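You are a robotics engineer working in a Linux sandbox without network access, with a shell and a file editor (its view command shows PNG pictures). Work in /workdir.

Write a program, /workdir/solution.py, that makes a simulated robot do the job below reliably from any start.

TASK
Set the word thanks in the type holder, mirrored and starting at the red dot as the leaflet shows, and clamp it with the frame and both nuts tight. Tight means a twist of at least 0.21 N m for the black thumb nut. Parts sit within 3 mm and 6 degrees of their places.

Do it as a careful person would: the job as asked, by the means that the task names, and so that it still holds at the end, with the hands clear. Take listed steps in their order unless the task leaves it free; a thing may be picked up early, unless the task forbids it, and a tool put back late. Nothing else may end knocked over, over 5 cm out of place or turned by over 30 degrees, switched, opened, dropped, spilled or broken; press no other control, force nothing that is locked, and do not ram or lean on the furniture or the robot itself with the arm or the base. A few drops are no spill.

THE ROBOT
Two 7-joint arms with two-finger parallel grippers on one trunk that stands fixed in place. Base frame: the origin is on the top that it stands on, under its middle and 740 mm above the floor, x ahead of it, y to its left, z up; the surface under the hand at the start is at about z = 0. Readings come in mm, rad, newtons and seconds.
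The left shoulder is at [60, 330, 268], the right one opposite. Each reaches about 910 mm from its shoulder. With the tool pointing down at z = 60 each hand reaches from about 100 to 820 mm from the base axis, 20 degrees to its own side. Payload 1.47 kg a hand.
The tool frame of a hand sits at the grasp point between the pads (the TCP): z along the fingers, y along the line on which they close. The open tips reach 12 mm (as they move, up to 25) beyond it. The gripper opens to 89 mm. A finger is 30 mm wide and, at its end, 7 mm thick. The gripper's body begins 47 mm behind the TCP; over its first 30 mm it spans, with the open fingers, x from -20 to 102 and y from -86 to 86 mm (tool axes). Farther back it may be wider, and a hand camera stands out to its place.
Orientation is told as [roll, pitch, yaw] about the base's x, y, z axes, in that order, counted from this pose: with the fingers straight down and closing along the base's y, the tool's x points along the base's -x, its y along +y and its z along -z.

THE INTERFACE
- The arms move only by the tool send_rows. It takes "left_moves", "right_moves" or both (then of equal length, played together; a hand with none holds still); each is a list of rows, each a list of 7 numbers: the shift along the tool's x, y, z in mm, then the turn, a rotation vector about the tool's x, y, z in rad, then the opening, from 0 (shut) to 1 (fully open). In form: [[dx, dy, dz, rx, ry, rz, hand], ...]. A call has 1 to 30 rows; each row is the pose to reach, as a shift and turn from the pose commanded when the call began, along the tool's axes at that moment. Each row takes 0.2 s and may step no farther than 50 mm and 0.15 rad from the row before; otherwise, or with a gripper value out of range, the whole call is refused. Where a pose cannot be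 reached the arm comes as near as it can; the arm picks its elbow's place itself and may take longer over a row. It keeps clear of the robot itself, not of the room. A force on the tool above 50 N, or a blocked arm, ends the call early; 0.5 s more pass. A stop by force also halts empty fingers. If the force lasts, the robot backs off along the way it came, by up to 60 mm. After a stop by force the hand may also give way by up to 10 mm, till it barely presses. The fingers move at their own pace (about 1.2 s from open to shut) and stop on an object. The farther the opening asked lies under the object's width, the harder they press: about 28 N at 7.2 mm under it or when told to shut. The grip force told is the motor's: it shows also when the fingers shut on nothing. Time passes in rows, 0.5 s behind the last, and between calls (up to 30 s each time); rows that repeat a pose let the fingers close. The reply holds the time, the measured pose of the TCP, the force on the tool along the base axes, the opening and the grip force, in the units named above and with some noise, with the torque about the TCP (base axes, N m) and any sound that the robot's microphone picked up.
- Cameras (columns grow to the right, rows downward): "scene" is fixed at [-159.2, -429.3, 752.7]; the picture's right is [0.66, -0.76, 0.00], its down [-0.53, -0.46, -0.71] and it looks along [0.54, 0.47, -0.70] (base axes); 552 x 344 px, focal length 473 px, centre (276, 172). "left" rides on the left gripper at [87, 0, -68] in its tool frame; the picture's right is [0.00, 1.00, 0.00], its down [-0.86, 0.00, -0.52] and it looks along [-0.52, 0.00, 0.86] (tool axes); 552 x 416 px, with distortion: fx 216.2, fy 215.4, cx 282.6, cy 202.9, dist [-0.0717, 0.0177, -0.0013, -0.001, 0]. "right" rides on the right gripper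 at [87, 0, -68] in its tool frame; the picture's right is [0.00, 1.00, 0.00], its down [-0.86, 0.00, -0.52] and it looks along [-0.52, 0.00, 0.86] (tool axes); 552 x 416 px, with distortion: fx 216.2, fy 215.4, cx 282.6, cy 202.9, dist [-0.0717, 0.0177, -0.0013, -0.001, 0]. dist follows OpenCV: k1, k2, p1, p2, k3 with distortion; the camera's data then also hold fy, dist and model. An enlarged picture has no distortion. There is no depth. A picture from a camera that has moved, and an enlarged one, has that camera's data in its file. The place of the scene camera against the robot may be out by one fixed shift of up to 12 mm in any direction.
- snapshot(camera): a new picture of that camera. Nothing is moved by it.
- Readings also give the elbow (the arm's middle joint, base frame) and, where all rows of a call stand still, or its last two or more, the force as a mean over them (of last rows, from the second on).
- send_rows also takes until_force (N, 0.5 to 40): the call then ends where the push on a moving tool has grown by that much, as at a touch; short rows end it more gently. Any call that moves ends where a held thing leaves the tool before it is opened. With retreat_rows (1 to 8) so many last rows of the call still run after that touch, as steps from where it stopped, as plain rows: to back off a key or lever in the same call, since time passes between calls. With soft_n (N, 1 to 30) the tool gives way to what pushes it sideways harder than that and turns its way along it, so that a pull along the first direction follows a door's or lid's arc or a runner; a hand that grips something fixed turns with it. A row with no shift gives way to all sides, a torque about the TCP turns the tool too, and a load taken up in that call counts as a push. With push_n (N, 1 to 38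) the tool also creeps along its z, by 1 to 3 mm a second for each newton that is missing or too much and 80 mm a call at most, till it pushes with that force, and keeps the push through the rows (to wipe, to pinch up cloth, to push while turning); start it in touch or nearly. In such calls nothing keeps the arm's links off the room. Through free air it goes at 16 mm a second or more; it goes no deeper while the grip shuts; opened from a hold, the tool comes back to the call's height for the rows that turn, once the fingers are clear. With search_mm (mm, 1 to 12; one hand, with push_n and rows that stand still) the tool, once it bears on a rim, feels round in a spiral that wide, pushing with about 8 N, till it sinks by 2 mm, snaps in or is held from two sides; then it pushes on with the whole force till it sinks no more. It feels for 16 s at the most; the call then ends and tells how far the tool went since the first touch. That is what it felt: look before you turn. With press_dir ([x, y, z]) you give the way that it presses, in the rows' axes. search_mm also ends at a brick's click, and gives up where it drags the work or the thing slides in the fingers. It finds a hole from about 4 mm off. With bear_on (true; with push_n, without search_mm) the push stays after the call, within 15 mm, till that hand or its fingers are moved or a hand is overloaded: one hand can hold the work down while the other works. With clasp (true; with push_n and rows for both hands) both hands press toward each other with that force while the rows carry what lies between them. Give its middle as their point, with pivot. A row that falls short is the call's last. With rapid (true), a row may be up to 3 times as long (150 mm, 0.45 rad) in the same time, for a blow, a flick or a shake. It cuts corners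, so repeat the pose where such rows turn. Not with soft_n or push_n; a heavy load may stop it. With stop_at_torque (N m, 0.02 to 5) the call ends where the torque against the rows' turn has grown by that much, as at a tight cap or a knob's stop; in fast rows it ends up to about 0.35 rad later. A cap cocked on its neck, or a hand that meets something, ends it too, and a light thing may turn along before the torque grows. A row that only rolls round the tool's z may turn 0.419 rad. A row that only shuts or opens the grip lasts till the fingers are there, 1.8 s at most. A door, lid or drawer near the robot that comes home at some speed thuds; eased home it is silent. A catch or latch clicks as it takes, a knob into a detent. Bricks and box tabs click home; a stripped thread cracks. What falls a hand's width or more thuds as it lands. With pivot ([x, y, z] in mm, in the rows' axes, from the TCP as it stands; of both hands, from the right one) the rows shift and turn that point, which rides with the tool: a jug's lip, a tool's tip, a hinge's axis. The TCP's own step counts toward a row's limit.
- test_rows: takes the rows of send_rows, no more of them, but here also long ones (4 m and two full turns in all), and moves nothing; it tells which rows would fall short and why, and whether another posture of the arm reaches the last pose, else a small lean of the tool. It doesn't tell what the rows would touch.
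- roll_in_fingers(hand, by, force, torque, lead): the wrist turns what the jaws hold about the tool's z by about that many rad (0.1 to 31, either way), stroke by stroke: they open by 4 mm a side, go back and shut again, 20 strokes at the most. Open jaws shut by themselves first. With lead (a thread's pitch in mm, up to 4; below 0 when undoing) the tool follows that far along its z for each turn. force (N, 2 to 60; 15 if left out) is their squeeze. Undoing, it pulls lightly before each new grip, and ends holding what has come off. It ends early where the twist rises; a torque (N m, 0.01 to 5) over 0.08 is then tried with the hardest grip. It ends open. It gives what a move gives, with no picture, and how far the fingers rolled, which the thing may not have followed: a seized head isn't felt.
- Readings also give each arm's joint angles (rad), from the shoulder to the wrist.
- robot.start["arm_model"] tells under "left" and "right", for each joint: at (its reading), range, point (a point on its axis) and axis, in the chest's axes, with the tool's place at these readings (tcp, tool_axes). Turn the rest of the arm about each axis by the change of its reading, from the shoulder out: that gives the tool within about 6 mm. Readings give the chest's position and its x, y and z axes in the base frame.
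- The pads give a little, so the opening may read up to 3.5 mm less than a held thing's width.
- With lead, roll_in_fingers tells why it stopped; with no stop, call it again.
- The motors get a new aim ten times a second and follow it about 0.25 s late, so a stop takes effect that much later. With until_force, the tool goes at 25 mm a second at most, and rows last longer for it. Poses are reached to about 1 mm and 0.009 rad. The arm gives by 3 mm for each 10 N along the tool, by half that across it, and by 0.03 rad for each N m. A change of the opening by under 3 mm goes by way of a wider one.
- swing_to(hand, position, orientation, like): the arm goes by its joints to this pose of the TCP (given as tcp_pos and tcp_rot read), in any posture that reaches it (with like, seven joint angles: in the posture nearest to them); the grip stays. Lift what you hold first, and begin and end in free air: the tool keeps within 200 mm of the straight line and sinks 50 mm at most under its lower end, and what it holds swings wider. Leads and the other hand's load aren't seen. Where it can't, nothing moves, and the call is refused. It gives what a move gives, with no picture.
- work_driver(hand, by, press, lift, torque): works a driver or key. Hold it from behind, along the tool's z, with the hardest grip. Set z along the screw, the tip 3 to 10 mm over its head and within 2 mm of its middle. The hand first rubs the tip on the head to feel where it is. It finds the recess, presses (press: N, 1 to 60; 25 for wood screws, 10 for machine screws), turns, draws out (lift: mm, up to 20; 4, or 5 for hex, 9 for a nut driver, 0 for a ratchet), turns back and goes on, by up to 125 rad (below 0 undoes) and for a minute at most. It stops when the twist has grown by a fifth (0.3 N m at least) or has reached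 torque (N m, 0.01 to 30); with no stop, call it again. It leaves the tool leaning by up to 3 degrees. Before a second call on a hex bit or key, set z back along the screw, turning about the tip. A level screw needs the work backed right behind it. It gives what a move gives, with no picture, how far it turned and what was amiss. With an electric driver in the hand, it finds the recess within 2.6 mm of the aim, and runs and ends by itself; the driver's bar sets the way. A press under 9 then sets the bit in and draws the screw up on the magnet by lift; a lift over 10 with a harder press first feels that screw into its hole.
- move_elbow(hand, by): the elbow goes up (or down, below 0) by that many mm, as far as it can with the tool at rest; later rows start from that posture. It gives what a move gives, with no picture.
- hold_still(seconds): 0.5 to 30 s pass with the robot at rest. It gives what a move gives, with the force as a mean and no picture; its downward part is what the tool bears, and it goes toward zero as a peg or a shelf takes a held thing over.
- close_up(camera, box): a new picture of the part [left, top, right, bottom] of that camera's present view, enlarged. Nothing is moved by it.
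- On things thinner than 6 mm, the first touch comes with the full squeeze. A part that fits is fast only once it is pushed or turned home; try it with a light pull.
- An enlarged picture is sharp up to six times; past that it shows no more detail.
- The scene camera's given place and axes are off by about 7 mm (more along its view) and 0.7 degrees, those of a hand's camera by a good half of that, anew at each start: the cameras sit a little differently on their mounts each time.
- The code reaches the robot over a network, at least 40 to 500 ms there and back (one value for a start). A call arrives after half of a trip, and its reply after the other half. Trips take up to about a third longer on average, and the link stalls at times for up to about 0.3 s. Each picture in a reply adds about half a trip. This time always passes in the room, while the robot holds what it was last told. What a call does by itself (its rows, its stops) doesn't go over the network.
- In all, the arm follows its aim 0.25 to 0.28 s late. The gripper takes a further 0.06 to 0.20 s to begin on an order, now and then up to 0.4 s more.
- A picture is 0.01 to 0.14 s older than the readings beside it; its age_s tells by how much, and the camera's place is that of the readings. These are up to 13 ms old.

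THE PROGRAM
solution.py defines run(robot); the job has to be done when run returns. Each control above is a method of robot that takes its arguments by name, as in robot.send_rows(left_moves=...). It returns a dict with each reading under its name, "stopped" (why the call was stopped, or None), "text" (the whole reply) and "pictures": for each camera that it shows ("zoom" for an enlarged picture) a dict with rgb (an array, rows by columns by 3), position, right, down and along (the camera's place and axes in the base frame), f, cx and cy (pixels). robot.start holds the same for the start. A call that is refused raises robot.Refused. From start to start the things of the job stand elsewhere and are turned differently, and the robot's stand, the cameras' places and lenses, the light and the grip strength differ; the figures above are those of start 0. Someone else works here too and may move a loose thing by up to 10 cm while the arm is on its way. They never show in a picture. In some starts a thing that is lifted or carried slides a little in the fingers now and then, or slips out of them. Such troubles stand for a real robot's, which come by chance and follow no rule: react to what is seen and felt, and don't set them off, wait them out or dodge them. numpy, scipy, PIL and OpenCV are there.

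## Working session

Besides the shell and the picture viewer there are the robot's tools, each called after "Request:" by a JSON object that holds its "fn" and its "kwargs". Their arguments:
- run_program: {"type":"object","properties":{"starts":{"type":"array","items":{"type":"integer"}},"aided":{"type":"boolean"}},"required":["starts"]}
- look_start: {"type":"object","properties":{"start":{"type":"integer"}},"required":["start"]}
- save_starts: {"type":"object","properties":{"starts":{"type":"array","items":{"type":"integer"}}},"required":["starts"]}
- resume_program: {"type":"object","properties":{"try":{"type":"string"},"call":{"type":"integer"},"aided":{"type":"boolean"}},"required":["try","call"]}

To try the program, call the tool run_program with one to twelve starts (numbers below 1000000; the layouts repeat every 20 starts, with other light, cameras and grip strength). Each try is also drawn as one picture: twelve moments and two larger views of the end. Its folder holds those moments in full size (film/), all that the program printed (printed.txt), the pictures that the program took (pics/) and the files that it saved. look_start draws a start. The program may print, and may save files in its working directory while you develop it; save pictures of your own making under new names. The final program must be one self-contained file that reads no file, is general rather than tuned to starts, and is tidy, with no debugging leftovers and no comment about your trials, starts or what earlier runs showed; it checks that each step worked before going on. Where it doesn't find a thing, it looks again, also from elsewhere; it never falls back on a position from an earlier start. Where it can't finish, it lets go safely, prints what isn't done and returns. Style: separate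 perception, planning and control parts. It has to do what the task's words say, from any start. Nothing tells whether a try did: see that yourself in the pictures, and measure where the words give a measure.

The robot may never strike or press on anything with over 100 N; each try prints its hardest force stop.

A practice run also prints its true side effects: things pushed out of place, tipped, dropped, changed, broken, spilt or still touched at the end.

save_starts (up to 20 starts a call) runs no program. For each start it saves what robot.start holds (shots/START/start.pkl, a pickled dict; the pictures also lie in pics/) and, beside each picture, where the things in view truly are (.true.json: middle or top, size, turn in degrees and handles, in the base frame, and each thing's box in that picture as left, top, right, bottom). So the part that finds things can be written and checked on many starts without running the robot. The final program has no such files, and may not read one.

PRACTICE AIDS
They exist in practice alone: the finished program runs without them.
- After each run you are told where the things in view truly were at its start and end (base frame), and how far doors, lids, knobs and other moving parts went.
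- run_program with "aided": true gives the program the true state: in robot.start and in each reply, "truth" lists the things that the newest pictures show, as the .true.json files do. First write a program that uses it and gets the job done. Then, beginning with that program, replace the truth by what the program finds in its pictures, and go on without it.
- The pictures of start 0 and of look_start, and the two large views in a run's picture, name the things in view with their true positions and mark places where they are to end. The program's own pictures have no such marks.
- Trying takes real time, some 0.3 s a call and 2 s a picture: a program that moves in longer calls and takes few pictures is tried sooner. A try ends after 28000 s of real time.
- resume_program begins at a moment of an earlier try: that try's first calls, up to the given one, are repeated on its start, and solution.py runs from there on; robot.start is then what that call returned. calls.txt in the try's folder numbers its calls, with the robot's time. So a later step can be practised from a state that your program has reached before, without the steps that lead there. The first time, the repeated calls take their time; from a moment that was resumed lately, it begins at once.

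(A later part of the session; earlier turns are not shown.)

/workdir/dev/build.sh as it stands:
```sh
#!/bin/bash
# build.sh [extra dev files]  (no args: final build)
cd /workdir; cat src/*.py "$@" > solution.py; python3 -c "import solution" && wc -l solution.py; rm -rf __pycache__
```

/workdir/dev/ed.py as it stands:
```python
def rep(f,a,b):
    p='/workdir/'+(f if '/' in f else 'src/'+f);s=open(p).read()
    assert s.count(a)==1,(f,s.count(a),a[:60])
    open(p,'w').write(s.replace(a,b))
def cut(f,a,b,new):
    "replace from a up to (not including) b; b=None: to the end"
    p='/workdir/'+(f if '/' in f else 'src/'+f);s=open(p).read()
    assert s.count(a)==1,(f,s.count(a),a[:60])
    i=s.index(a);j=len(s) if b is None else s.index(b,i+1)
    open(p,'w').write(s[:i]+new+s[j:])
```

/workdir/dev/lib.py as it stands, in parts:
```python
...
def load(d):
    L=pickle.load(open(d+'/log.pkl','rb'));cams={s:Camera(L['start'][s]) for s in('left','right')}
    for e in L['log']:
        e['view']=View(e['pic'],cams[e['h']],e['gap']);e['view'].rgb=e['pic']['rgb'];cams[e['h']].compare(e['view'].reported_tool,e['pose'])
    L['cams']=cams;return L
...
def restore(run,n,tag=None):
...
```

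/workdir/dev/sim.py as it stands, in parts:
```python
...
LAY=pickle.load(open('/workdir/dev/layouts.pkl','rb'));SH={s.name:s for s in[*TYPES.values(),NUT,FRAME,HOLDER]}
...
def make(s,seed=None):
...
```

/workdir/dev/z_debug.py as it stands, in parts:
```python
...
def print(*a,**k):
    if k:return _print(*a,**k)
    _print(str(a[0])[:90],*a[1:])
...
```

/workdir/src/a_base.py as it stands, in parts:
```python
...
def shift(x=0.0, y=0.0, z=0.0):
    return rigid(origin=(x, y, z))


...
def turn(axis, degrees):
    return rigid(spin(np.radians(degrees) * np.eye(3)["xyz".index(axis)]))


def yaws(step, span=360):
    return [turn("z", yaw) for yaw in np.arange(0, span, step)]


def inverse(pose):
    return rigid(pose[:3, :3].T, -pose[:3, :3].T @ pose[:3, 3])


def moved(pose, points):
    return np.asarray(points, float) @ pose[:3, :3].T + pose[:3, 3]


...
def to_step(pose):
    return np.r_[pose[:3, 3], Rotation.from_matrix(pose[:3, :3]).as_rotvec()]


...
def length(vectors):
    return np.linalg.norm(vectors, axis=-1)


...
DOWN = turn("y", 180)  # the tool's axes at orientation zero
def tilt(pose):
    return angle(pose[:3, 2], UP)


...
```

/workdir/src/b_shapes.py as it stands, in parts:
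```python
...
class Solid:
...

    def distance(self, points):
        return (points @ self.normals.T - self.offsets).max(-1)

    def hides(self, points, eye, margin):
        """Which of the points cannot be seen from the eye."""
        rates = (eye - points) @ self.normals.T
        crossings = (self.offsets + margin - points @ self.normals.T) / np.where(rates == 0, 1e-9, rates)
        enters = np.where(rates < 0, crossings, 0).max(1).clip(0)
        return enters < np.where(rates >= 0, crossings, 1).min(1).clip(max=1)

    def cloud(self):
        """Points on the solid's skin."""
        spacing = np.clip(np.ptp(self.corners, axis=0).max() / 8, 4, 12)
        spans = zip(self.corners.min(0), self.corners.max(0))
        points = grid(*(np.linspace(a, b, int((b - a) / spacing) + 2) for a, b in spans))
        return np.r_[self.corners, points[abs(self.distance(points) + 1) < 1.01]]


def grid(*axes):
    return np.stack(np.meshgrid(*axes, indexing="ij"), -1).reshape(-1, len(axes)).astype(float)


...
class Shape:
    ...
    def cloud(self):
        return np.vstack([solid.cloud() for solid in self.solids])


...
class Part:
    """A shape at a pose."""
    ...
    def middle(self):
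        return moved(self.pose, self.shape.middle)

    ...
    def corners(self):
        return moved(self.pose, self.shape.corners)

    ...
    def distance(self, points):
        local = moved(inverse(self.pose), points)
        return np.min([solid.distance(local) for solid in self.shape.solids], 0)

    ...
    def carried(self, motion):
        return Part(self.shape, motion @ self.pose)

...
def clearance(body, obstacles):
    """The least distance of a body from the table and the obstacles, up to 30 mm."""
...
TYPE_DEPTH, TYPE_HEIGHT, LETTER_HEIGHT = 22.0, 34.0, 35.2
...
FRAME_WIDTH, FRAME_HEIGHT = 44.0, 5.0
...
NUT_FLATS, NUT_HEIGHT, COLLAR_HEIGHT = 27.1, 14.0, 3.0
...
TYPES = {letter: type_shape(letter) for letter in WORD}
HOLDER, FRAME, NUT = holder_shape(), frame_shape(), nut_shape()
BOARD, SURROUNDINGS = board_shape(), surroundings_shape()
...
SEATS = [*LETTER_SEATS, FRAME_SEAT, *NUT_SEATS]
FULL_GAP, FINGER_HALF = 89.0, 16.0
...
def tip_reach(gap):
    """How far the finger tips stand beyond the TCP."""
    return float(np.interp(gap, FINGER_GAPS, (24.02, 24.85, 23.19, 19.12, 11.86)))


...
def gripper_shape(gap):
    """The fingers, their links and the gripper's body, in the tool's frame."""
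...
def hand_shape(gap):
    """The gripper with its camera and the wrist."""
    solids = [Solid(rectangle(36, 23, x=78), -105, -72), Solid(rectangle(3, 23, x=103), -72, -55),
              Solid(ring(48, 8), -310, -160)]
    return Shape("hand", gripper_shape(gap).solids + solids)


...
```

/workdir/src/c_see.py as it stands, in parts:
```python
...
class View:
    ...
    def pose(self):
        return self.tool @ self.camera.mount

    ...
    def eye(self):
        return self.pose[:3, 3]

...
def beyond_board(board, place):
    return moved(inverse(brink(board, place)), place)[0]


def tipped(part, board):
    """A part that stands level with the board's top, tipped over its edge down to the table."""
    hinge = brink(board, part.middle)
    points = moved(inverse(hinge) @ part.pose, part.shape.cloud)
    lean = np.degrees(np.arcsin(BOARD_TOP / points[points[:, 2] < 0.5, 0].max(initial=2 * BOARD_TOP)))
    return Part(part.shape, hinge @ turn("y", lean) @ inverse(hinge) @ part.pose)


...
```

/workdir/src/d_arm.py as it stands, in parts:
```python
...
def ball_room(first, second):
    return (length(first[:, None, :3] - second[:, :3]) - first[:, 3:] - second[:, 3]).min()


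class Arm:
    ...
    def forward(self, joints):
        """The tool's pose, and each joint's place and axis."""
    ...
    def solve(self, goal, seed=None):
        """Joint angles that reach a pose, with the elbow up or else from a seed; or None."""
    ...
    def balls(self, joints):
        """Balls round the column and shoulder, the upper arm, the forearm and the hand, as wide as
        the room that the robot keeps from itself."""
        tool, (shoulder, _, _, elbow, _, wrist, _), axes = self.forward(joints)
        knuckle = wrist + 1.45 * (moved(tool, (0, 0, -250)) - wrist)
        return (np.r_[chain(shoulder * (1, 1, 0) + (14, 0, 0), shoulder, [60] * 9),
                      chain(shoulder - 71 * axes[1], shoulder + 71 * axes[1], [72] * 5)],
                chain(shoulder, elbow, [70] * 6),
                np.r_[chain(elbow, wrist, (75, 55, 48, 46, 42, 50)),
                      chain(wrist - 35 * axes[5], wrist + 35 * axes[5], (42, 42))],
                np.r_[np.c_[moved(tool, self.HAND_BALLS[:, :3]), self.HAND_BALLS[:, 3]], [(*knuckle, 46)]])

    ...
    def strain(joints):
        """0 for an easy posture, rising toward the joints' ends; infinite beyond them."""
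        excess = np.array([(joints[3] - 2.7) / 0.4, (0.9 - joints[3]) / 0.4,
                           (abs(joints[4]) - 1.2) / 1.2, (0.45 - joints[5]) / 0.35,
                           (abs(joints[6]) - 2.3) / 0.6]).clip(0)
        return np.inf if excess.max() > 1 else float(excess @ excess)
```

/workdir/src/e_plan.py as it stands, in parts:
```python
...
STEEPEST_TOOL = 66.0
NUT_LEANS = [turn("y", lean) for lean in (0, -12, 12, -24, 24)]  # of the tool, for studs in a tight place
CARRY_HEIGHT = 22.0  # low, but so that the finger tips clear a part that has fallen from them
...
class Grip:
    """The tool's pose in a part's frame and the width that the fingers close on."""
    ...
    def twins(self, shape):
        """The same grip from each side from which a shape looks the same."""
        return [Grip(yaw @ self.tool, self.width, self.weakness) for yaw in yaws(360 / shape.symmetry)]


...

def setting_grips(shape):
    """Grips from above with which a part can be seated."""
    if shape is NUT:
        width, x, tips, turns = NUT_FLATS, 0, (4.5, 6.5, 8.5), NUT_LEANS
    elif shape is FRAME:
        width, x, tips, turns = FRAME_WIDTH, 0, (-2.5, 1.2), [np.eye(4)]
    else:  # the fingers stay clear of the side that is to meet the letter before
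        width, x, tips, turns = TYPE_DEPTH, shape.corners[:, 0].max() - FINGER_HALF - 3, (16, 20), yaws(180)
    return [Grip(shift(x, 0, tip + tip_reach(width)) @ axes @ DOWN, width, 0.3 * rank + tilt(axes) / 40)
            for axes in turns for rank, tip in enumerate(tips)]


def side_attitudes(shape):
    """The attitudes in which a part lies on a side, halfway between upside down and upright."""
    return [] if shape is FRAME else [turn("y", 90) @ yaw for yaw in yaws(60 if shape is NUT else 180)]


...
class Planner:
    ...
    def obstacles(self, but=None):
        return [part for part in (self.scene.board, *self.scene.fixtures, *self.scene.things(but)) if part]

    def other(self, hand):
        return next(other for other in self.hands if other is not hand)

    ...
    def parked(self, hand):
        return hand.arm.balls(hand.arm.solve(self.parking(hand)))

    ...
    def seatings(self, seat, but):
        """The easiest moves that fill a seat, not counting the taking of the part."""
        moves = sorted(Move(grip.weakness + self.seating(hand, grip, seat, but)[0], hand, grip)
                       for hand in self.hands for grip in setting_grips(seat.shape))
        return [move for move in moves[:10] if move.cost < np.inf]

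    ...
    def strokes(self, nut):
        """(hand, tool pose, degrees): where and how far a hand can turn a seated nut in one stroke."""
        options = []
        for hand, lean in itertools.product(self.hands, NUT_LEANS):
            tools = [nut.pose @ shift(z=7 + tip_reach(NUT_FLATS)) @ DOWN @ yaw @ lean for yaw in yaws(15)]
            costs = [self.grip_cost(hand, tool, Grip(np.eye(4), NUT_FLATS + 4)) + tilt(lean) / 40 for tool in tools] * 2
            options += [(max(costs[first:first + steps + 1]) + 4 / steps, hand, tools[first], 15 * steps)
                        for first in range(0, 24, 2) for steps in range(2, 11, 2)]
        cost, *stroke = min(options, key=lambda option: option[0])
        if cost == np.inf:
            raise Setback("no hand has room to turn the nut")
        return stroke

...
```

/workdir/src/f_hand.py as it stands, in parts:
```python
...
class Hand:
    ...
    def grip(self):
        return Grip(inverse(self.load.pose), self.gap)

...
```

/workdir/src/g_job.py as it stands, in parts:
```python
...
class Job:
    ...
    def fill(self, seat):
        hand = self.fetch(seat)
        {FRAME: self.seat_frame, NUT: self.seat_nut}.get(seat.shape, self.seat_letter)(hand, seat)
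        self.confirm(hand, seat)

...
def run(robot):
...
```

```bash
cd /workdir/dev; cat > /tmp/t3.py <<'EOF'
import sys;sys.path.insert(0,'/workdir/dev')
from sim import *
for s in (5,13):
  for seed in (None,1,2):
    j=make(s,seed);sc,pl=j.scene,j.planner;sc.loose=[p for p in sc.loose if p.shape in (NUT,FRAME)]
    if seed is None:print('holder',sc.holder.middle,tilt(sc.holder.pose))
    row=[]
    for seat in SEATS:
        ms=pl.seatings(seat,None);row.append(' '.join('%s%.1f'%(m.hand.side[0],m.cost) for m in ms[:2]) or 'NONE')
        if not ms and seed is None:
            for h in j.hands:
                for g in setting_grips(seat.shape):
                    for tw in seat.twins():
                        for back in (0,70):
                            tool=sc.holder.pose@tw.pose@g.tool@shift(z=-back);q=h.arm.solve(tool)
                            if q is None:continue
                            c,u,f,hh=h.arm.balls(q);o=np.vstack(pl.parked(pl.other(h)))
                            print(h.side,tool[:3,3],'clear %.1f'%clearance(Part(hand_shape(32),tool),pl.obstacles()),'strain %.1f'%h.arm.strain(q),'col',[round(ball_room(b[None],c)) for b in hh],'other',[round(ball_room(b[None],o)) for b in hh])
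        sc.fill(seat,seat.carried(sc.holder.pose))
    print(s,seed,' | '.join(row))
EOF
python3 /tmp/t3.py
```

```text
holder [ 206.91 -112.27   28.24] 4.459799082875469
left [ 172.44 -166.76   57.  ] clear 4.7 strain 0.0 col [389, 388, 390, 388, 400, 432, 392, 426, 410, 490, 423] other [13, 7, 19, 32, 56, 100, 99, 104, 104, 13, -16]
left [ 167.   -166.75  126.79] clear 22.7 strain 0.0 col [398, 390, 385, 379, 393, 431, 392, 425, 409, 480, 431] other [48, 21, 5, 1, 8, 62, 70, 101, 103, -22, 25]
left [ 183.33 -148.24   57.85] clear 4.7 strain 0.1 col [373, 372, 374, 373, 366, 376, 417, 394, 411, 342, 407] other [33, 28, 38, 49, 86, 120, 122, 125, 126, 173, 5]
left [ 177.89 -148.23  127.64] clear 30.0 strain 0.1 col [383, 375, 369, 363, 359, 375, 416, 393, 410, 329, 415] other [65, 40, 27, 21, 47, 86, 78, 117, 114, 146, 40]
left [ 172.13 -166.76   60.99] clear 5.0 strain 0.0 col [389, 388, 389, 388, 400, 432, 392, 426, 410, 490, 423] other [14, 7, 17, 29, 53, 100, 99, 104, 104, 13, -15]
left [ 166.69 -166.75  130.78] clear 22.6 strain 0.0 col [399, 391, 386, 378, 392, 430, 392, 426, 410, 480, 432] other [51, 22, 6, 0, 6, 59, 67, 97, 100, -26, 28]
left [ 183.02 -148.24   61.84] clear 5.0 strain 0.1 col [373, 372, 373, 372, 366, 376, 417, 394, 411, 342, 407] other [35, 28, 36, 47, 84, 120, 121, 125, 126, 171, 6]
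left [ 177.58 -148.23  131.63] clear 30.0 strain 0.1 col [384, 375, 370, 363, 359, 375, 415, 393, 410, 328, 416] other [67, 41, 27, 21, 45, 83, 75, 114, 111, 145, 43]
left [ 172.44 -166.76   57.  ] clear 4.7 strain 0.1 col [389, 388, 390, 388, 382, 392, 432, 410, 426, 356, 423] other [13, 7, 19, 32, 71, 99, 100, 104, 104, 155, -16]
left [ 167.   -166.75  126.79] clear 30.0 strain 0.1 col [398, 390, 385, 379, 375, 392, 431, 409, 425, 343, 431] other [48, 21, 5, 1, 28, 70, 62, 103, 101, 126, 25]
left [ 183.33 -148.24   57.85] clear 4.7 strain 0.0 col [373, 372, 374, 373, 384, 417, 376, 411, 394, 473, 407] other [33, 28, 38, 49, 70, 122, 120, 126, 125, 35, 5]
left [ 177.89 -148.23  127.64] clear 30.0 strain 0.0 col [383, 375, 369, 363, 377, 416, 375, 410, 393, 462, 415] other [65, 40, 27, 21, 26, 78, 86, 114, 117, -11, 40]
left [ 172.13 -166.76   60.99] clear 5.0 strain 0.1 col [389, 388, 389, 388, 382, 392, 432, 410, 426, 356, 423] other [14, 7, 17, 29, 68, 99, 100, 104, 104, 153, -15]
left [ 166.69 -166.75  130.78] clear 30.0 strain 0.1 col [399, 391, 386, 378, 374, 392, 430, 410, 426, 342, 432] other [51, 22, 6, 0, 26, 67, 59, 100, 97, 125, 28]
left [ 183.02 -148.24   61.84] clear 5.0 strain 0.0 col [373, 372, 373, 372, 383, 417, 376, 411, 394, 473, 407] other [35, 28, 36, 47, 67, 121, 120, 126, 125, 35, 6]
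left [ 177.58 -148.23  131.63] clear 30.0 strain 0.0 col [384, 375, 370, 363, 376, 415, 375, 410, 393, 462, 416] other [67, 41, 27, 21, 24, 75, 83, 111, 114, -14, 43]
right [ 172.44 -166.76   57.  ] clear 4.7 strain inf col [75, 72, 80, 75, 64, 100, 99, 104, 104, 13, 108] other [337, 335, 337, 336, 357, 399, 367, 413, 400, 447, 308]
right [ 167.   -166.75  126.79] clear 22.7 strain inf col [99, 79, 69, 64, 63, 99, 99, 103, 103, 12, 128] other [309, 328, 333, 326, 341, 378, 344, 386, 373, 434, 293]
right [ 183.33 -148.24   57.85] clear 4.7 strain inf col [96, 93, 100, 96, 109, 120, 121, 125, 125, 217, 129] other [319, 317, 319, 319, 322, 350, 383, 385, 397, 292, 291]
right [ 177.89 -148.23  127.64] clear 30.0 strain 0.8 col [117, 99, 90, 85, 107, 119, 120, 124, 124, 210, 147] other [300, 319, 316, 309, 305, 327, 362, 357, 370, 275, 285]
right [ 172.13 -166.76   60.99] clear 5.0 strain inf col [75, 72, 79, 75, 63, 100, 99, 104, 104, 13, 108] other [335, 335, 336, 335, 356, 398, 365, 411, 399, 446, 308]
right [ 166.69 -166.75  130.78] clear 22.6 strain inf col [101, 80, 70, 64, 62, 99, 98, 103, 103, 12, 129] other [308, 326, 333, 326, 340, 377, 343, 384, 371, 434, 292]
right [ 183.02 -148.24   61.84] clear 5.0 strain inf col [97, 93, 99, 96, 109, 121, 121, 125, 126, 217, 130] other [319, 317, 319, 318, 321, 348, 382, 383, 396, 291, 291]
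right [ 177.58 -148.23  131.63] clear 30.0 strain 0.7 col [119, 100, 90, 84, 107, 119, 119, 124, 124, 209, 148] other [298, 317, 316, 309, 305, 326, 361, 355, 369, 274, 283]
right [ 172.44 -166.76   57.  ] clear 4.7 strain inf col [75, 72, 80, 75, 88, 99, 100, 104, 104, 195, 108] other [337, 335, 337, 336, 338, 367, 399, 400, 413, 307, 308]
right [ 167.   -166.75  126.79] clear 30.0 strain inf col [99, 79, 69, 64, 87, 99, 99, 103, 103, 190, 128] other [309, 328, 333, 326, 322, 344, 378, 373, 386, 289, 293]
right [ 183.33 -148.24   57.85] clear 4.7 strain inf col [96, 93, 100, 96, 85, 121, 120, 125, 125, 35, 129] other [319, 317, 319, 319, 340, 383, 350, 397, 385, 429, 291]
right [ 177.89 -148.23  127.64] clear 30.0 strain inf col [117, 99, 90, 85, 83, 120, 119, 124, 124, 33, 147] other [300, 319, 316, 309, 324, 362, 327, 370, 357, 417, 285]
right [ 172.13 -166.76   60.99] clear 5.0 strain inf col [75, 72, 79, 75, 87, 99, 100, 104, 104, 195, 108] other [335, 335, 336, 335, 337, 365, 398, 399, 411, 306, 308]
right [ 166.69 -166.75  130.78] clear 30.0 strain 1.0 col [101, 80, 70, 64, 86, 98, 99, 103, 103, 189, 129] other [308, 326, 333, 326, 321, 343, 377, 371, 384, 289, 292]
right [ 183.02 -148.24   61.84] clear 5.0 strain inf col [97, 93, 99, 96, 85, 121, 121, 126, 125, 35, 130] other [319, 317, 319, 318, 339, 382, 348, 396, 383, 428, 291]
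right [ 177.58 -148.23  131.63] clear 30.0 strain inf col [119, 100, 90, 84, 83, 119, 119, 124, 124, 33, 148] other [298, 317, 316, 309, 323, 361, 326, 369, 355, 416, 283]
5 None r0.3 l0.3 | l0.5 r0.6 | l0.5 l0.6 | l0.7 l1.0 | l1.5 l1.8 | NONE | l0.7 l0.7 | r0.3 l0.3 | l1.7 r1.8
5 1 r0.3 l0.3 | l0.5 l0.6 | l0.5 l0.6 | l0.7 l1.0 | l1.6 l1.8 | NONE | l0.7 l0.7 | r0.3 l0.3 | l1.7 r1.8
5 2 r0.3 l0.3 | l0.5 l0.6 | l0.5 l0.6 | l0.8 l1.0 | l1.7 l1.9 | NONE | l0.7 l0.8 | r0.3 l0.3 | l1.7 r1.8
holder [239. 105.  30.] 0.0
13 None r0.5 r0.7 | r0.5 r0.5 | l0.4 r0.5 | l0.3 r0.4 | l0.2 r0.4 | l0.2 r0.4 | l0.6 r0.6 | r1.1 r1.2 | l0.2 r0.3
13 1 r0.4 r0.6 | r0.5 r0.5 | l0.4 r0.5 | l0.3 r0.4 | l0.2 r0.4 | l0.3 r0.4 | l0.6 r0.6 | r1.1 r1.1 | l0.2 r0.3
13 2 r0.4 r0.6 | r0.5 r0.5 | l0.4 r0.5 | l0.3 r0.4 | l0.2 r0.4 | l0.3 r0.4 | l0.6 r0.6 | r1.1 r1.1 | l0.2 r0.3
```

```bash
cd /workdir; grep -h "PLAN letter S" runs/032_start45/log.txt runs/025_start45/log.txt; grep -h "release" runs/032_start45/log.txt | cut -c1-90 | tail -22; cat > /tmp/t4.py <<'EOF'
import sys;sys.path.insert(0,'/workdir/dev')
from lib import *
for run,n,k in(('032_start71',415,1),('032_start62',267,0)):
    j,S=restore(run,n);h,o=j.hands[k],j.hands[1-k];A=h.arm.balls(h.joints);B=o.arm.balls(o.joints);N='column upper fore hand'.split()
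    print(run,h.side,h.joints,o.joints,'tool',to_step(h.pose@DOWN),'z axis',h.pose[:3,2]);print(h.arm.forward(h.joints)[1][3:]);print(o.arm.forward(o.joints)[1][[0,3]],o.arm.forward(o.joints)[2][1])
    res=[]
    for a in(1,2,3):
        for b in range(4):
            X=length(A[a][:,None,:3]-B[b][:,:3])-A[a][:,3:]-B[b][:,3]
            for i in range(len(X)):res.append((round(X[i].min()),N[a],i,N[b],int(X[i].argmin()),A[a][i].round(),B[b][X[i].argmin()].round()))
    for r in sorted(res,key=lambda r:r[0])[:7]:print('  ',*r)
EOF
python3 /tmp/t4.py; cat dev/x_probe.py
```

```text
237 PLAN letter S [410.6 246.7  17. ] left cost 0.87 w 22.0 weak 0.00 tooltilt 0 None cpu 0.7
254 PLAN letter S [413.6 248.4  16.7] left cost 0.80 w 22.0 weak 0.00 tooltilt 0 None cpu 0.9
72 131 set_gap<release l [ 183.6 -151.3   58.2] F [ 0.2 -0.3 -0.3] Tz 0.01 gap 34.3 0.0  
73 134 move<release l [ 177.6 -151.3  128. ] F [-0.4 -0.2  1.1] Tz 0.02 gap 34.3 0.1  
100 180 set_gap<release l [ 195.8 -135.9   61.1] F [-0.1 -0.8 -0.8] Tz 0.01 gap 33.6 0.0  
101 182 move<release l [ 194.9 -136.8  129.6] F [0.5 0.1 0.7] Tz -0.02 gap 33.6 0.0  
133 240 set_gap<release l [ 206.9 -111.8   59.6] F [0.8 1.3 0.1] Tz 0.01 gap 33.5 0.1  
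134 242 move<release l [ 203.  -111.   129.5] F [-1.1  0.2  0. ] Tz 0.04 gap 33.5 0.0  
163 304 set_gap<release r [ 342.7 -173.2   51.5] F [-0.4 -0.9  0. ] Tz 0.01 gap 34.4 0.1  
164 306 move<release r [ 356.4 -196.5  115.4] F [-1.   0.  -0.1] Tz -0.03 gap 34.4 0.1  
198 365 set_gap<release r [217.8 -94.9  59.6] F [-0.2 -0.5 -0.5] Tz 0.02 gap 34.3 0.1  
199 367 move<release r [211.2 -95.8 129.3] F [0.4 0.2 0. ] Tz -0.02 gap 34.3 0.1  
234 433 set_gap<release l [228.9 -74.6  61. ] F [ 0.1 -0.2  0. ] Tz -0.02 gap 33.1 0.2  
235 435 move<release l [224.  -75.5 130.9] F [ 0.2 -0.4  0.4] Tz 0.01 gap 33.1 0.0  
264 490 set_gap<release l [239.8 -57.5  62.4] F [-0.8  0.9  0.2] Tz 0.01 gap 33.0 0.1  
265 492 move<release l [234.6 -56.6 132.1] F [ 0.2 -0.8  0.5] Tz -0.03 gap 33.0 0.1  
298 552 set_gap<release l [ 207.1 -110.8   54.3] F [0.5 0.6 0.2] Tz -0.02 gap 56.7 0.1  
299 554 move<release l [ 201.8 -111.3  123.8] F [0.2 0.  0.3] Tz -0.01 gap 56.7 0.0  
331 642 set_gap<release r [ 154.3 -199.9   70.3] F [1.1 0.6 0.3] Tz 0.06 gap 38.4 0.1  
332 644 move<release r [ 163.7 -174.8  136.1] F [-0.3  0.5  0.3] Tz -0.01 gap 38.4 0.0  
548 1110 set_gap<release r [ 439.4 -248.6   38.1] F [ 0.1 -1.   0.4] Tz -0.01 gap 38.5 0.0
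549 1112 move<release r [ 437.8 -249.7  108.6] F [-0.1 -0.4 -0.9] Tz -0.01 gap 38.5 0.0  
630 1272 set_gap<release r [255.3 -25.4  74.6] F [-0.5  0.2 -0.2] Tz 0.0 gap 39.3 0.1  
631 1274 move<release r [250.4 -26.5 144.3] F [-0.4  1.   0.5] Tz -0.01 gap 39.3 0.0  
032_start71 right [ 1.68  0.37 -0.31  2.13 -1.02  0.8  -0.96] [-0.86 -0.83 -0.01  2.73 -0.01  1.24  0.53] tool [277.   148.3   95.7    0.    -0.79   0.  ] z axis [ 0.71  0.   -0.71]
[[  59.26 -175.94  522.89]
 [ 133.32   86.2   301.19]
 [ 133.32   86.2   301.19]
 [ 170.86  148.34  201.6 ]]
[[ 59.77 330.12 268.  ]
 [-58.42 194.53 505.15]] [-0.76  0.65  0.  ]
   -7 hand 10 column 9 [ 85. 176. 259.  46.] [113. 284. 268.  72.]
   19 hand 0 column 9 [ 96. 148. 276.  46.] [113. 284. 268.  72.]
   21 hand 1 column 9 [132. 148. 241.  46.] [113. 284. 268.  72.]
   31 hand 10 upper 1 [ 85. 176. 259.  46.] [ 36. 303. 315.  70.]
   39 hand 2 column 9 [167. 148. 205.  48.] [113. 284. 268.  72.]
   55 hand 3 column 9 [195. 148. 177.  56.] [113. 284. 268.  72.]
   55 hand 0 upper 1 [ 96. 148. 276.  46.] [ 36. 303. 315.  70.]
032_start62 left [ 0.95  0.28  0.48  2.13 -1.04  1.27  1.93] [-0.88 -0.82 -0.    2.73  0.01  1.24  1.57] tool [292.6  -77.1  140.    -1.18  -0.5    2.77] z axis [ 0.71  0.26 -0.65]
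[[ 113.72  212.71  536.26]
 [ 133.23  -79.43  342.32]
 [ 133.23  -79.43  342.32]
 [ 186.58 -115.6   237.31]]
[[  60.13 -329.98  268.  ]
 [ -54.59 -192.71  505.95]] [0.77 0.64 0.  ]
   -2 hand 10 column 13 [ 107. -170.  285.   46.] [ 115. -285.  268.   72.]
   29 hand 0 column 13 [ 111. -143.  306.   46.] [ 115. -285.  268.   72.]
   37 hand 10 upper 1 [ 107. -170.  285.   46.] [  37. -303.  316.   70.]
   40 hand 1 column 13 [ 147. -130.  273.   46.] [ 115. -285.  268.   72.]
   58 hand 0 upper 2 [ 111. -143.  306.   46.] [  14. -275.  363.   70.]
   63 hand 2 column 13 [ 183. -117.  241.   48.] [ 115. -285.  268.   72.]
   81 hand 3 column 13 [ 211. -107.  215.   56.] [ 115. -285.  268.   72.]


def run(robot):
    import pickle
    job=Job(robot);rng=np.random.default_rng(int(abs(robot.start['left_tcp_pos'][0])*10));out=[]
    for hand in sorted(job.hands, key=lambda hand: hand.sign * hand.aim[1, 3]):
        hand.move(rigid(hand.aim[:3, :3], (280, hand.sign * 170, 300)))
    job.scene.board=Part(BOARD,shift(370,-10))
    def go(h,p):h.swing(p,h.arm.solve(p))
    for h in job.hands:h.set_gap(34)
    for h in job.hands:
        o=job.planner.other(h)
        go(h,round_shoulder(h,-20,260,220,180))
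        for bearing in (45,15):
            go(o,round_shoulder(o,bearing,245,220,180))
            for yaw in (90,180,270):
                go(h,round_shoulder(h,-52,400,150,yaw))
                for k in range(75):
                    kind=('other','other','other','trunk','own')[k%5]
                    c={'other':o.arm.shoulder[:2],'trunk':np.zeros(2),'own':h.arm.shoulder[:2]}[kind]
                    z=rng.uniform(40,150);t=rng.choice([0,rng.uniform(0,50)]);a=rng.uniform(0,360)
                    b=np.radians({'other':h.sign*rng.uniform(0,75),'trunk':rng.uniform(-50,50),'own':-h.sign*rng.uniform(-20,80)}[kind]);d=np.array([np.cos(b),np.sin(b)])
                    R=(turn('z',a)@turn('y',t)@turn('z',-a+rng.uniform(-45,45))@h.aim)[:3,:3]
                    p1=rigid(R,(*(c+d*310),z));p2=rigid(R,(*(c+d*60),z))
                    rows=[[*to_step(inverse(h.aim)@p).tolist(),34/89] for p in(p1,p2)]
                    try:txt=robot.test_rows(**{h.side+'_moves':rows})['text']
                    except robot.Refused as e:txt='REFUSED '+str(e)
                    out.append(dict(side=h.side,kind=kind,q0=h.joints,qo=o.joints,p0=h.aim,p1=p1,p2=p2,text=txt))
    pickle.dump((out,{k:v for k,v in robot.start.items()}),open('probe.pkl','wb'))
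```

```bash
cd /workdir/dev; cat > /tmp/t5.py <<'EOF'
import sys;sys.path.insert(0,'/workdir/dev')
from sim import *
real={}
for d in sorted(glob.glob('/workdir/runs/0[23]*')):
    if os.path.exists(d+'/states.pkl'):
        S=[s for s in pickle.load(open(d+'/states.pkl','rb'))['states'] if s['holder']]
        if S:real.setdefault(int(d.split('start')[1])%20,[]).append((S[0]['holder'][1],S[0]['board'][1]))
Y=lambda p:np.degrees(np.arctan2(p[1,0],p[0,0]))
for s in range(20):
    L=LAY[s];P=dict(L['parts']);H=P['holder'];F=P['frame']
    sm=np.array([Part(SH[n],p).middle for n,p in L['parts'] if n not in('holder','frame')])
    print(s,'board',L['board'][:2,3].round(),'H',H[:3,3].round(),round(Y(H)),'real',[(int(h[0,3]),int(h[1,3]),round(Y(h))) for h,b in real.get(s,[])[:3]],'F',F[:2,3].round(),round(Y(F)),'small x',sm[:,0].min().round(),sm[:,0].max().round(),'y',sm[:,1].min().round(),sm[:,1].max().round())
EOF
python3 /tmp/t5.py
```

```text
0 board [362.   5.] H [322.   4.   8.] -88 real [(321, 3, -88), (322, 3, -88)] F [447.   8.] -88 small x 221.0 422.0 y -269.0 245.0
1 board [370. -10.] H [286. -45.   8.] 88 real [(286, -46, 88), (286, -45, 88)] F [455. -10.] -90 small x 228.0 419.0 y -243.0 363.0
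2 board [370. -10.] H [345. -24.   9.] -95 real [(345, -24, -95), (344, -24, -95)] F [455. -10.] -90 small x 233.0 432.0 y -320.0 327.0
3 board [270. -10.] H [230. -10.   8.] -90 real [(229, -9, -90)] F [355. -10.] -90 small x 136.0 300.0 y -387.0 261.0
4 board [374. -14.] H [379. -21.   9.] 93 real [(379, -21, 93)] F [459. -14.] -90 small x 235.0 433.0 y -387.0 239.0
5 board [ 370. -110.] H [ 209. -112.    7.] 60 real [(209, -112, -120)] F [ 455. -110.] -90 small x 251.0 414.0 y -347.0 246.0
6 board [320.  40.] H [244.  63.   9.] 105 real [(242, 62, 105)] F [405.  40.] -90 small x 142.0 375.0 y -252.0 311.0
7 board [367. -31.] H [327. -30.   9.] -91 real [] F [452. -32.] -91 small x 192.0 389.0 y -273.0 251.0
8 board [368. 104.] H [289. 126.   8.] 117 real [(287, 126, 117)] F [453. 104.] -89 small x 176.0 405.0 y -266.0 375.0
9 board [370. -10.] H [217.  -2.   6.] 88 real [(214, -2, -92), (215, -2, -93)] F [455. -10.] -90 small x 288.0 422.0 y -302.0 287.0
10 board [320.  90.] H [280.  90.   8.] -90 real [] F [405.  90.] -90 small x 205.0 386.0 y -195.0 443.0
11 board [356. -13.] H [263. -64.   9.] -136 real [(260, -62, -136), (262, -62, -136)] F [440. -14.] -91 small x 222.0 407.0 y -273.0 319.0
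12 board [373. -18.] H [218.  25.   6.] 84 real [(217, 25, -96), (218, 23, -96)] F [458. -17.] -89 small x 218.0 439.0 y -278.0 350.0
13 board [320.  90.] H [239. 105.   8.] 139 real [(239, 105, 139), (237, 106, 139)] F [405.  90.] -90 small x 202.0 388.0 y -182.0 448.0
14 board [ 370. -110.] H [ 223. -108.    8.] 123 real [] F [ 455. -110.] -90 small x 187.0 424.0 y -310.0 194.0
15 board [320.  40.] H [280.  40.   8.] -90 real [] F [405.  40.] -90 small x 195.0 378.0 y -335.0 306.0
16 board [ 370. -110.] H [ 306. -122.    8.] -57 real [] F [ 455. -110.] -90 small x 239.0 430.0 y -420.0 139.0
17 board [316. -16.] H [187.  -2.   8.] 55 real [(183, -3, 55), (190, -3, 56)] F [401. -18.] -91 small x 195.0 338.0 y -293.0 341.0
18 board [270. -10.] H [220. -23.   8.] 87 real [(220, -23, 87)] F [355. -10.] -90 small x 97.0 313.0 y -340.0 283.0
19 board [270.  90.] H [182.  84.   8.] 50 real [] F [355.  90.] -90 small x 107.0 324.0 y -201.0 363.0
```

```bash
cd /workdir/dev; python3 - <<'EOF'
from sim import *
for s in (5,9,12):
    LAY[s]['parts']=[(n,p@turn('z',180) if n=='holder' else p) for n,p in LAY[s]['parts']]
pickle.dump(LAY,open('/workdir/dev/layouts.pkl','wb'))
EOF
sed -i 's/\[(\*knuckle, 46)\]/[(*knuckle, 43)]/' ../src/d_arm.py
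cat > t_seats.py <<'EOF'
"feasibility of seats for random holder poses: t_seats.py seed count"
from sim import *
def random_holder(j,rng,near=False):
    sc=j.scene
    while True:
        b=np.array([rng.choice([270,320,370]),rng.choice([-110,-10,40,90,-60])]);sc.board=Part(BOARD,shift(*b))
        p=b+(rng.uniform(-165,5),rng.uniform(-50,50))
        H=Part(HOLDER,shift(*p,8)@turn('z',rng.choice([-90,90])+rng.uniform(-50,50)))
        if beyond_board(sc.board,H.middle)>0:H=tipped(H,sc.board)
        if 180<p[0]<(250 if near else 999) and sc.stand.distance(H.cloud).min()>5:sc.holder=H;return
if __name__=='__main__':
    for k in range(int(sys.argv[1]),int(sys.argv[2])):
        rng=np.random.default_rng(k);j=make(0);sc,pl=j.scene,j.planner;sc.loose=[];random_holder(j,rng,True);row=[];worst=0
        for seat in SEATS:
            ms=pl.seatings(seat,None);row.append('%s%.1f'%(ms[0].hand.side[0],ms[0].cost)+'/'*round(tilt(ms[0].grip.tool@DOWN)/12) if ms else 'NONE');worst=max(worst,ms[0].cost if ms else 9)
            sc.fill(seat,seat.carried(sc.holder.pose))
            if seat.shape is NUT:
                try:h,st,deg=pl.strokes(seat.carried(sc.holder.pose));row.append('[%s%d]'%(h.side[0],deg))
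                except Setback:row.append('[NONE]');worst=9
        if worst>1.3:print(k,sc.holder.middle[:2].round(),round(np.degrees(np.arctan2(*sc.holder.pose[1::-1,0]))),' '.join(row),flush=True)
EOF
(timeout 500 python3 t_seats.py 0 30 > /tmp/o1.txt 2>&1 & time timeout 500 python3 t_seats.py 30 60; wait; cat /tmp/o1.txt)
```

```text
30 [ 210. -149.] 80 l0.4 l0.5 l0.8 l1.1 l1.8 NONE l0.7 r0.2 [r150] r1.8// [l90]
39 [187.  -4.] -42 r0.2 r0.4 l0.3 l0.3 l0.6 NONE l0.5 r0.2 [r150] l0.7 [r60]
40 [ 186. -126.] 100 l0.3 l0.5 l0.5 l0.5 l0.9 l1.4 l0.6 r0.3 [r150] l1.1/ [l90]
11 [ 190. -100.] 55 r0.2 l0.4 l0.4 l0.5 l0.7 l1.4 l0.6 r0.2 [r150] l1.2/ [r90]
real	8m20.015s
user	16m28.912s
sys	0m3.035s
```

```bash
cd /workdir/dev; cat > /tmp/t6.py <<'EOF'
import sys;sys.path.insert(0,'/workdir/dev')
from sim import *
import cProfile,pstats
j=make(0);sc,pl=j.scene,j.planner
print(len(hand_shape(32).cloud),[len(s.cloud()) for s in hand_shape(32).solids])
for seat in SEATS[:8]:sc.fill(seat,seat.carried(sc.holder.pose))
pl.parked(j.hands[0]);pl.parked(j.hands[1])
cProfile.run('pl.strokes(SEATS[7].carried(sc.holder.pose))','/tmp/p.prof');pstats.Stats('/tmp/p.prof').sort_stats('tottime').print_stats(10)
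EOF
python3 /tmp/t6.py | cut -c1-150; env | grep -i thread
```

```text
3432 [178, 178, 134, 134, 272, 272, 298, 298, 328, 328, 160, 228, 238, 112, 274]
Wed Dec 23 02:21:49 2026    /tmp/p.prof

         1195100 function calls (1194405 primitive calls) in 9.365 seconds

   Ordered by: internal time
   List reduced from 182 to 10 due to restriction <10>

   ncalls  tottime  percall  cumtime  percall filename:lineno(function)
    97225    5.673    0.000    5.673    0.000 {method 'reduce' of 'numpy.ufunc' objects}
    55860    1.491    0.000    6.474    0.000 /workdir/src/b_shapes.py:22(distance)
     1150    0.440    0.000    8.211    0.007 /workdir/src/b_shapes.py:141(clearance)
    23315    0.238    0.000    0.246    0.000 /workdir/src/a_base.py:62(moved)
     2802    0.181    0.000    0.359    0.000 /workdir/src/d_arm.py:29(forward)
    21746    0.172    0.000    0.172    0.000 {Rodrigues}
      455    0.068    0.000    0.677    0.001 /workdir/src/d_arm.py:47(solve)
    10855    0.060    0.000    6.970    0.001 /workdir/src/b_shapes.py:119(distance)
```

```bash
cd /workdir && cat > /tmp/e1.py <<'EOF'
exec(open('/workdir/dev/ed.py').read())
cut('b_shapes.py','''    def distance(self, points):
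        return (points @''','        enters = np.where','''    def heights(self, points):
        """For each point, how far it lies outside each face."""
        return (self.normals @ points.T).T - self.offsets

    def distance(self, points):
        return self.heights(points).max(-1)

    def hides(self, points, eye, margin):
        """Which of the points cannot be seen from the eye."""
        heights = self.heights(points)
        rates = self.heights(eye) - heights
        crossings = (margin - heights) / np.where(rates == 0, 1e-9, rates)
''')
rep('e_plan.py','''NUT_LEANS = [turn("y", lean) for lean in (0, -12, 12, -24, 24)]  # of the tool, for studs in a tight place''','''LEANS = [turn("y", lean) for lean in (0, -12, 12, -24, 24)]  # of the tool, for seats in a tight place''')
cut('e_plan.py','def setting_grips(shape):','def side_attitudes','''def setting_grips(shape):
    """Grips from above with which a part can be seated."""
    if shape is NUT:
        width, x, tips, turns = NUT_FLATS, 0, (4.5, 6.5, 8.5), LEANS
    elif shape is FRAME:
        width, x, tips, turns = FRAME_WIDTH, 0, (-2.5, 1.2), LEANS[:1]
    else:  # the fingers stay clear of the side that is to meet the letter before
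        width, x, tips = TYPE_DEPTH, shape.corners[:, 0].max() - FINGER_HALF - 3, (16, 20)
        turns = [lean @ yaw for lean in LEANS[:3] for yaw in yaws(180)]
    return [Grip(shift(x, 0, tip + tip_reach(width)) @ axes @ DOWN, width, 0.3 * rank + tilt(axes) / 40)
            for axes in turns for rank, tip in enumerate(tips)]


''')
rep('e_plan.py','product(self.hands, NUT_LEANS)','product(self.hands, LEANS)')
EOF
python3 /tmp/e1.py; cd dev; python3 /tmp/t6.py | cut -c1-150 | head -16; python3 - <<'EOF'
from lib import *
for L in 'SH':
  sh=TYPES[L];half=sh.corners[:,0].max()
  for g in setting_grips(sh):
    if g.tool[1,1]<0:continue
    tr=tip_reach(22);c=moved(g.tool,[(-16,0,tr),(16,0,tr),(-16,0,tr-20),(16,0,tr-20)]);face=grid(np.linspace(-half,half,21),[0],np.linspace(12,34,23));x,_,z=moved(inverse(g.tool),face).T
    print(L,half,round(tilt(g.tool@DOWN)),c[:,[0,2]].round(1).tolist(),'cover',np.mean((abs(x)<15)&(z<tr)).round(2))
EOF
```

```text
3432 [178, 178, 134, 134, 272, 272, 298, 298, 328, 328, 160, 228, 238, 112, 274]
Wed Dec 23 02:22:05 2026    /tmp/p.prof

         1250960 function calls (1250265 primitive calls) in 4.185 seconds

   Ordered by: internal time
   List reduced from 183 to 10 due to restriction <10>

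   ncalls  tottime  percall  cumtime  percall filename:lineno(function)
    55860    1.008    0.000    1.008    0.000 /workdir/src/b_shapes.py:22(heights)
    97225    1.006    0.000    1.006    0.000 {method 'reduce' of 'numpy.ufunc' objects}
     1150    0.436    0.000    3.020    0.003 /workdir/src/b_shapes.py:146(clearance)
    23315    0.232    0.000    0.240    0.000 /workdir/src/a_base.py:62(moved)
     2802    0.187    0.000    0.371    0.000 /workdir/src/d_arm.py:29(forward)
    21746    0.177    0.000    0.177    0.000 {Rodrigues}
S 8.25 0 [[5.3, 16.0], [-26.7, 16.0], [5.2, 36.0], [-26.8, 36.0]] cover 0.6
S 8.25 0 [[5.3, 20.0], [-26.7, 20.0], [5.2, 40.0], [-26.8, 40.0]] cover 0.46
S 8.25 12 [[10.1, 19.9], [-21.2, 13.2], [5.9, 39.4], [-25.4, 32.8]] cover 0.69
S 8.25 12 [[10.1, 23.9], [-21.2, 17.2], [5.9, 43.4], [-25.4, 36.8]] cover 0.53
S 8.25 12 [[-0.3, 13.2], [-31.6, 19.9], [3.9, 32.8], [-27.4, 39.4]] cover 0.49
S 8.25 12 [[-0.3, 17.2], [-31.6, 23.9], [3.9, 36.8], [-27.4, 43.4]] cover 0.38
H 12.0 0 [[9.0, 16.0], [-23.0, 16.0], [9.0, 36.0], [-23.0, 36.0]] cover 0.63
H 12.0 0 [[9.0, 20.0], [-23.0, 20.0], [9.0, 40.0], [-23.0, 40.0]] cover 0.49
H 12.0 12 [[13.8, 19.9], [-17.5, 13.2], [9.7, 39.4], [-21.6, 32.8]] cover 0.73
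H 12.0 12 [[13.8, 23.9], [-17.5, 17.2], [9.7, 43.4], [-21.6, 36.8]] cover 0.58
H 12.0 12 [[3.5, 13.2], [-27.8, 19.9], [7.6, 32.8], [-23.7, 39.4]] cover 0.59
H 12.0 12 [[3.5, 17.2], [-27.8, 23.9], [7.6, 36.8], [-23.7, 43.4]] cover 0.46
```

```bash
cd /workdir && cat > /tmp/e1.py <<'EOF'
exec(open('/workdir/dev/ed.py').read())
cut('e_plan.py','def setting_grips(shape):','def side_attitudes','''def setting_grips(shape):
    """Grips from above with which a part can be seated."""
    if shape is NUT:
        width, tips, turns = NUT_FLATS, (4.5, 6.5, 8.5), LEANS
    elif shape is FRAME:
        width, tips, turns = FRAME_WIDTH, (-2.5, 1.2), LEANS[:1]
    else:
        width, tips, turns = TYPE_DEPTH, (16, 20), [lean @ yaw for lean in LEANS[:3] for yaw in yaws(180)]
    for axes, (rank, tip) in itertools.product(turns, enumerate(tips)):
        tool = shift(z=tip + tip_reach(width)) @ axes @ DOWN
        if shape in TYPES.values():  # the fingers stay clear of the foot and of the letter before
            x, _, z = moved(tool, gripper_shape(width).cloud).T
            tool = shift(shape.corners[:, 0].max() - 3 - x[z < LETTER_HEIGHT].max(), 0, tip - z.min()) @ tool
        yield Grip(tool, width, 0.3 * rank + tilt(axes) / 40)


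''')
rep('e_plan.py','moves[:10] if','moves[:16] if')
EOF
python3 /tmp/e1.py; cd dev; (timeout 500 python3 t_seats.py 0 30 > /tmp/o1.txt 2>&1 & time timeout 500 python3 t_seats.py 30 60; wait; cat /tmp/o1.txt)
```

```text
30 [ 210. -149.] 80 l0.4 l0.5 r0.8/ r1.0/ l1.1/ l1.2/ l0.7 r0.2 [r150] r1.8// [l90]
real	5m41.077s
user	5m35.669s
sys	0m1.859s
```

```bash
cd /workdir/dev; cat > /tmp/t7.py <<'EOF'
import sys;sys.path.insert(0,'/workdir/dev')
from sim import *
R=[]
for s in range(20):
    j=make(s);sc=j.scene
    for p in sc.loose:
        if p.shape is FRAME:continue
        d=lambda o:o.distance(p.cloud).min()
        R.append((*(p.middle-sc.board.middle)[:2],d(sc.holder),min(d(o) for o in sc.loose if o is not p and o.shape is not FRAME),min(d(o) for o in sc.loose if o.shape is FRAME),d(sc.stand),p.middle[0],abs(p.middle[1]),(np.degrees(np.arctan2(p.pose[1,0],p.pose[0,0]))%180)))
R=np.array(R)
for k,n in enumerate('dx dy holder other frame stand x |y| yaw'.split()):print(n,np.percentile(R[:,k],[0,2,5,10,25,50,75,90,95,100]).round())
EOF
python3 /tmp/t7.py; cd ..; dev/build.sh dev/z_debug.py; (for i in $(seq 1 20); do sleep 30; top -bn1 | sed -n '8,10p'; done > /tmp/top.txt 2>&1 &)
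```

```text
dx [-192. -174. -154. -134.  -98.  -11.   25.   54.   60.   68.]
dy [-377. -367. -310. -276. -206.    4.  227.  274.  332.  373.]
holder [ 13.  15.  23.  30.  62. 107. 152. 204. 227. 277.]
other [  9.  15.  21.  28.  38.  55.  75. 102. 122. 145.]
frame [ 13.  20.  24.  38.  76. 135. 172. 208. 227. 245.]
stand [ 17.  41.  61.  83. 124. 175. 246. 277. 292. 323.]
x [ 97. 136. 177. 201. 252. 312. 378. 405. 422. 439.]
|y| [ 26.  46.  74. 112. 155. 229. 284. 339. 363. 448.]
yaw [  1.   6.   8.  14.  38.  81. 124. 163. 167. 179.]
2176 solution.py
```

Request:
{"fn": "run_program", "kwargs": {"starts": [85,82], "aided": true}}

```text
start 85: the program ran to its end; ended at 1055 s after 675 calls; force stops 0; side effects: none; picture: runs/033_start85/film.png
truly, at the start (base frame, mm): type holder middle [209.0, -113.0, 28.0], turned -120.0 degrees; letter t type middle [385.0, 96.0, 25.0], turned 144.0 degrees; letter h type middle [339.0, -250.0, 25.0], turned -156.0 degrees; letter a type middle [294.0, 117.0, 25.0], turned -36.0 degrees; letter n type middle [251.0, -304.0, 25.0], turned 60.0 degrees; letter k type middle [360.0, 158.0, 25.0], turned 47.0 degrees; letter s type middle [414.0, 246.0, 17.0], turned -91.0 degrees; blue clamp frame middle [455.0, -110.0, 21.0], turned -90.0 degrees; black thumb nut middle [390.0, -255.0, 15.0], turned 106.0 degrees; black thumb nut middle [365.0, -347.0, 15.0], turned 81.0 degrees; leaflet middle [635.0, -125.0, 133.0], turned -91.0 degrees; type project board middle [370.0, -110.0, 9.0], turned -90.0 degrees
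truly, at the end (base frame, mm): type holder middle [207.0, -114.0, 28.0], turned -120.0 degrees; letter t type middle [180.0, -159.0, 33.0], turned -120.0 degrees; letter h type middle [190.0, -141.0, 34.0], turned -120.0 degrees; letter a type middle [202.0, -121.0, 35.0], turned -120.0 degrees; letter n type middle [213.0, -102.0, 36.0], turned 60.0 degrees; letter k type middle [223.0, -84.0, 37.0], turned -120.0 degrees; letter s type middle [232.0, -69.0, 38.0], turned -120.0 degrees; blue clamp frame middle [207.0, -115.0, 33.0], turned -120.0 degrees; black thumb nut middle [256.0, -27.0, 46.0], turned 144.0 degrees; black thumb nut middle [156.0, -200.0, 39.0], turned -157.0 degrees
Setback: the letter H does not sit in its place.
The word is set and clamped.

start 82: the program ran to its end; ended at 1415 s after 799 calls; force stops 0; side effects: none; picture: runs/033_start82/film.png
truly, at the start (base frame, mm): type holder middle [345.0, -24.0, 30.0], turned -95.0 degrees; letter t type middle [409.0, 141.0, 25.0], turned -63.0 degrees; letter h type middle [256.0, -187.0, 25.0], turned 69.0 degrees; letter a type middle [260.0, 213.0, 25.0], turned -149.0 degrees; letter n type middle [233.0, -286.0, 25.0], turned 36.0 degrees; letter k type middle [392.0, 263.0, 25.0], turned 35.0 degrees; letter s type middle [353.0, 327.0, 17.0], turned 153.0 degrees; blue clamp frame middle [455.0, -10.0, 21.0], turned -90.0 degrees; black thumb nut middle [432.0, -195.0, 15.0], turned -155.0 degrees; black thumb nut middle [397.0, -320.0, 11.0], turned -2.0 degrees; leaflet middle [635.0, -10.0, 133.0], turned -90.0 degrees; type project board middle [370.0, -10.0, 9.0], turned -90.0 degrees
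truly, at the end (base frame, mm): type holder middle [345.0, -25.0, 30.0], turned -95.0 degrees; letter t type middle [340.0, -77.0, 37.0], turned -95.0 degrees; letter h type middle [342.0, -56.0, 37.0], turned 85.0 degrees; letter a type middle [344.0, -33.0, 37.0], turned -95.0 degrees; letter n type middle [346.0, -11.0, 37.0], turned 85.0 degrees; letter k type middle [348.0, 9.0, 37.0], turned -95.0 degrees; letter s type middle [349.0, 27.0, 37.0], turned 85.0 degrees; blue clamp frame middle [345.0, -24.0, 34.0], turned -95.0 degrees; black thumb nut middle [336.0, -124.0, 44.0], turned -161.0 degrees; black thumb nut middle [354.0, 75.0, 44.0], turned 20.0 degrees
Setback: the letter T has slipped out of the fingers.
Setback: the letter T has slipped out of the fingers.
Setback: the letter K has slipped out of the fingers.
Setback: the letter S cannot be seated as it is held.
Setback: the nut does not sit in the fingers as it should.
The word is set and clamped.
```

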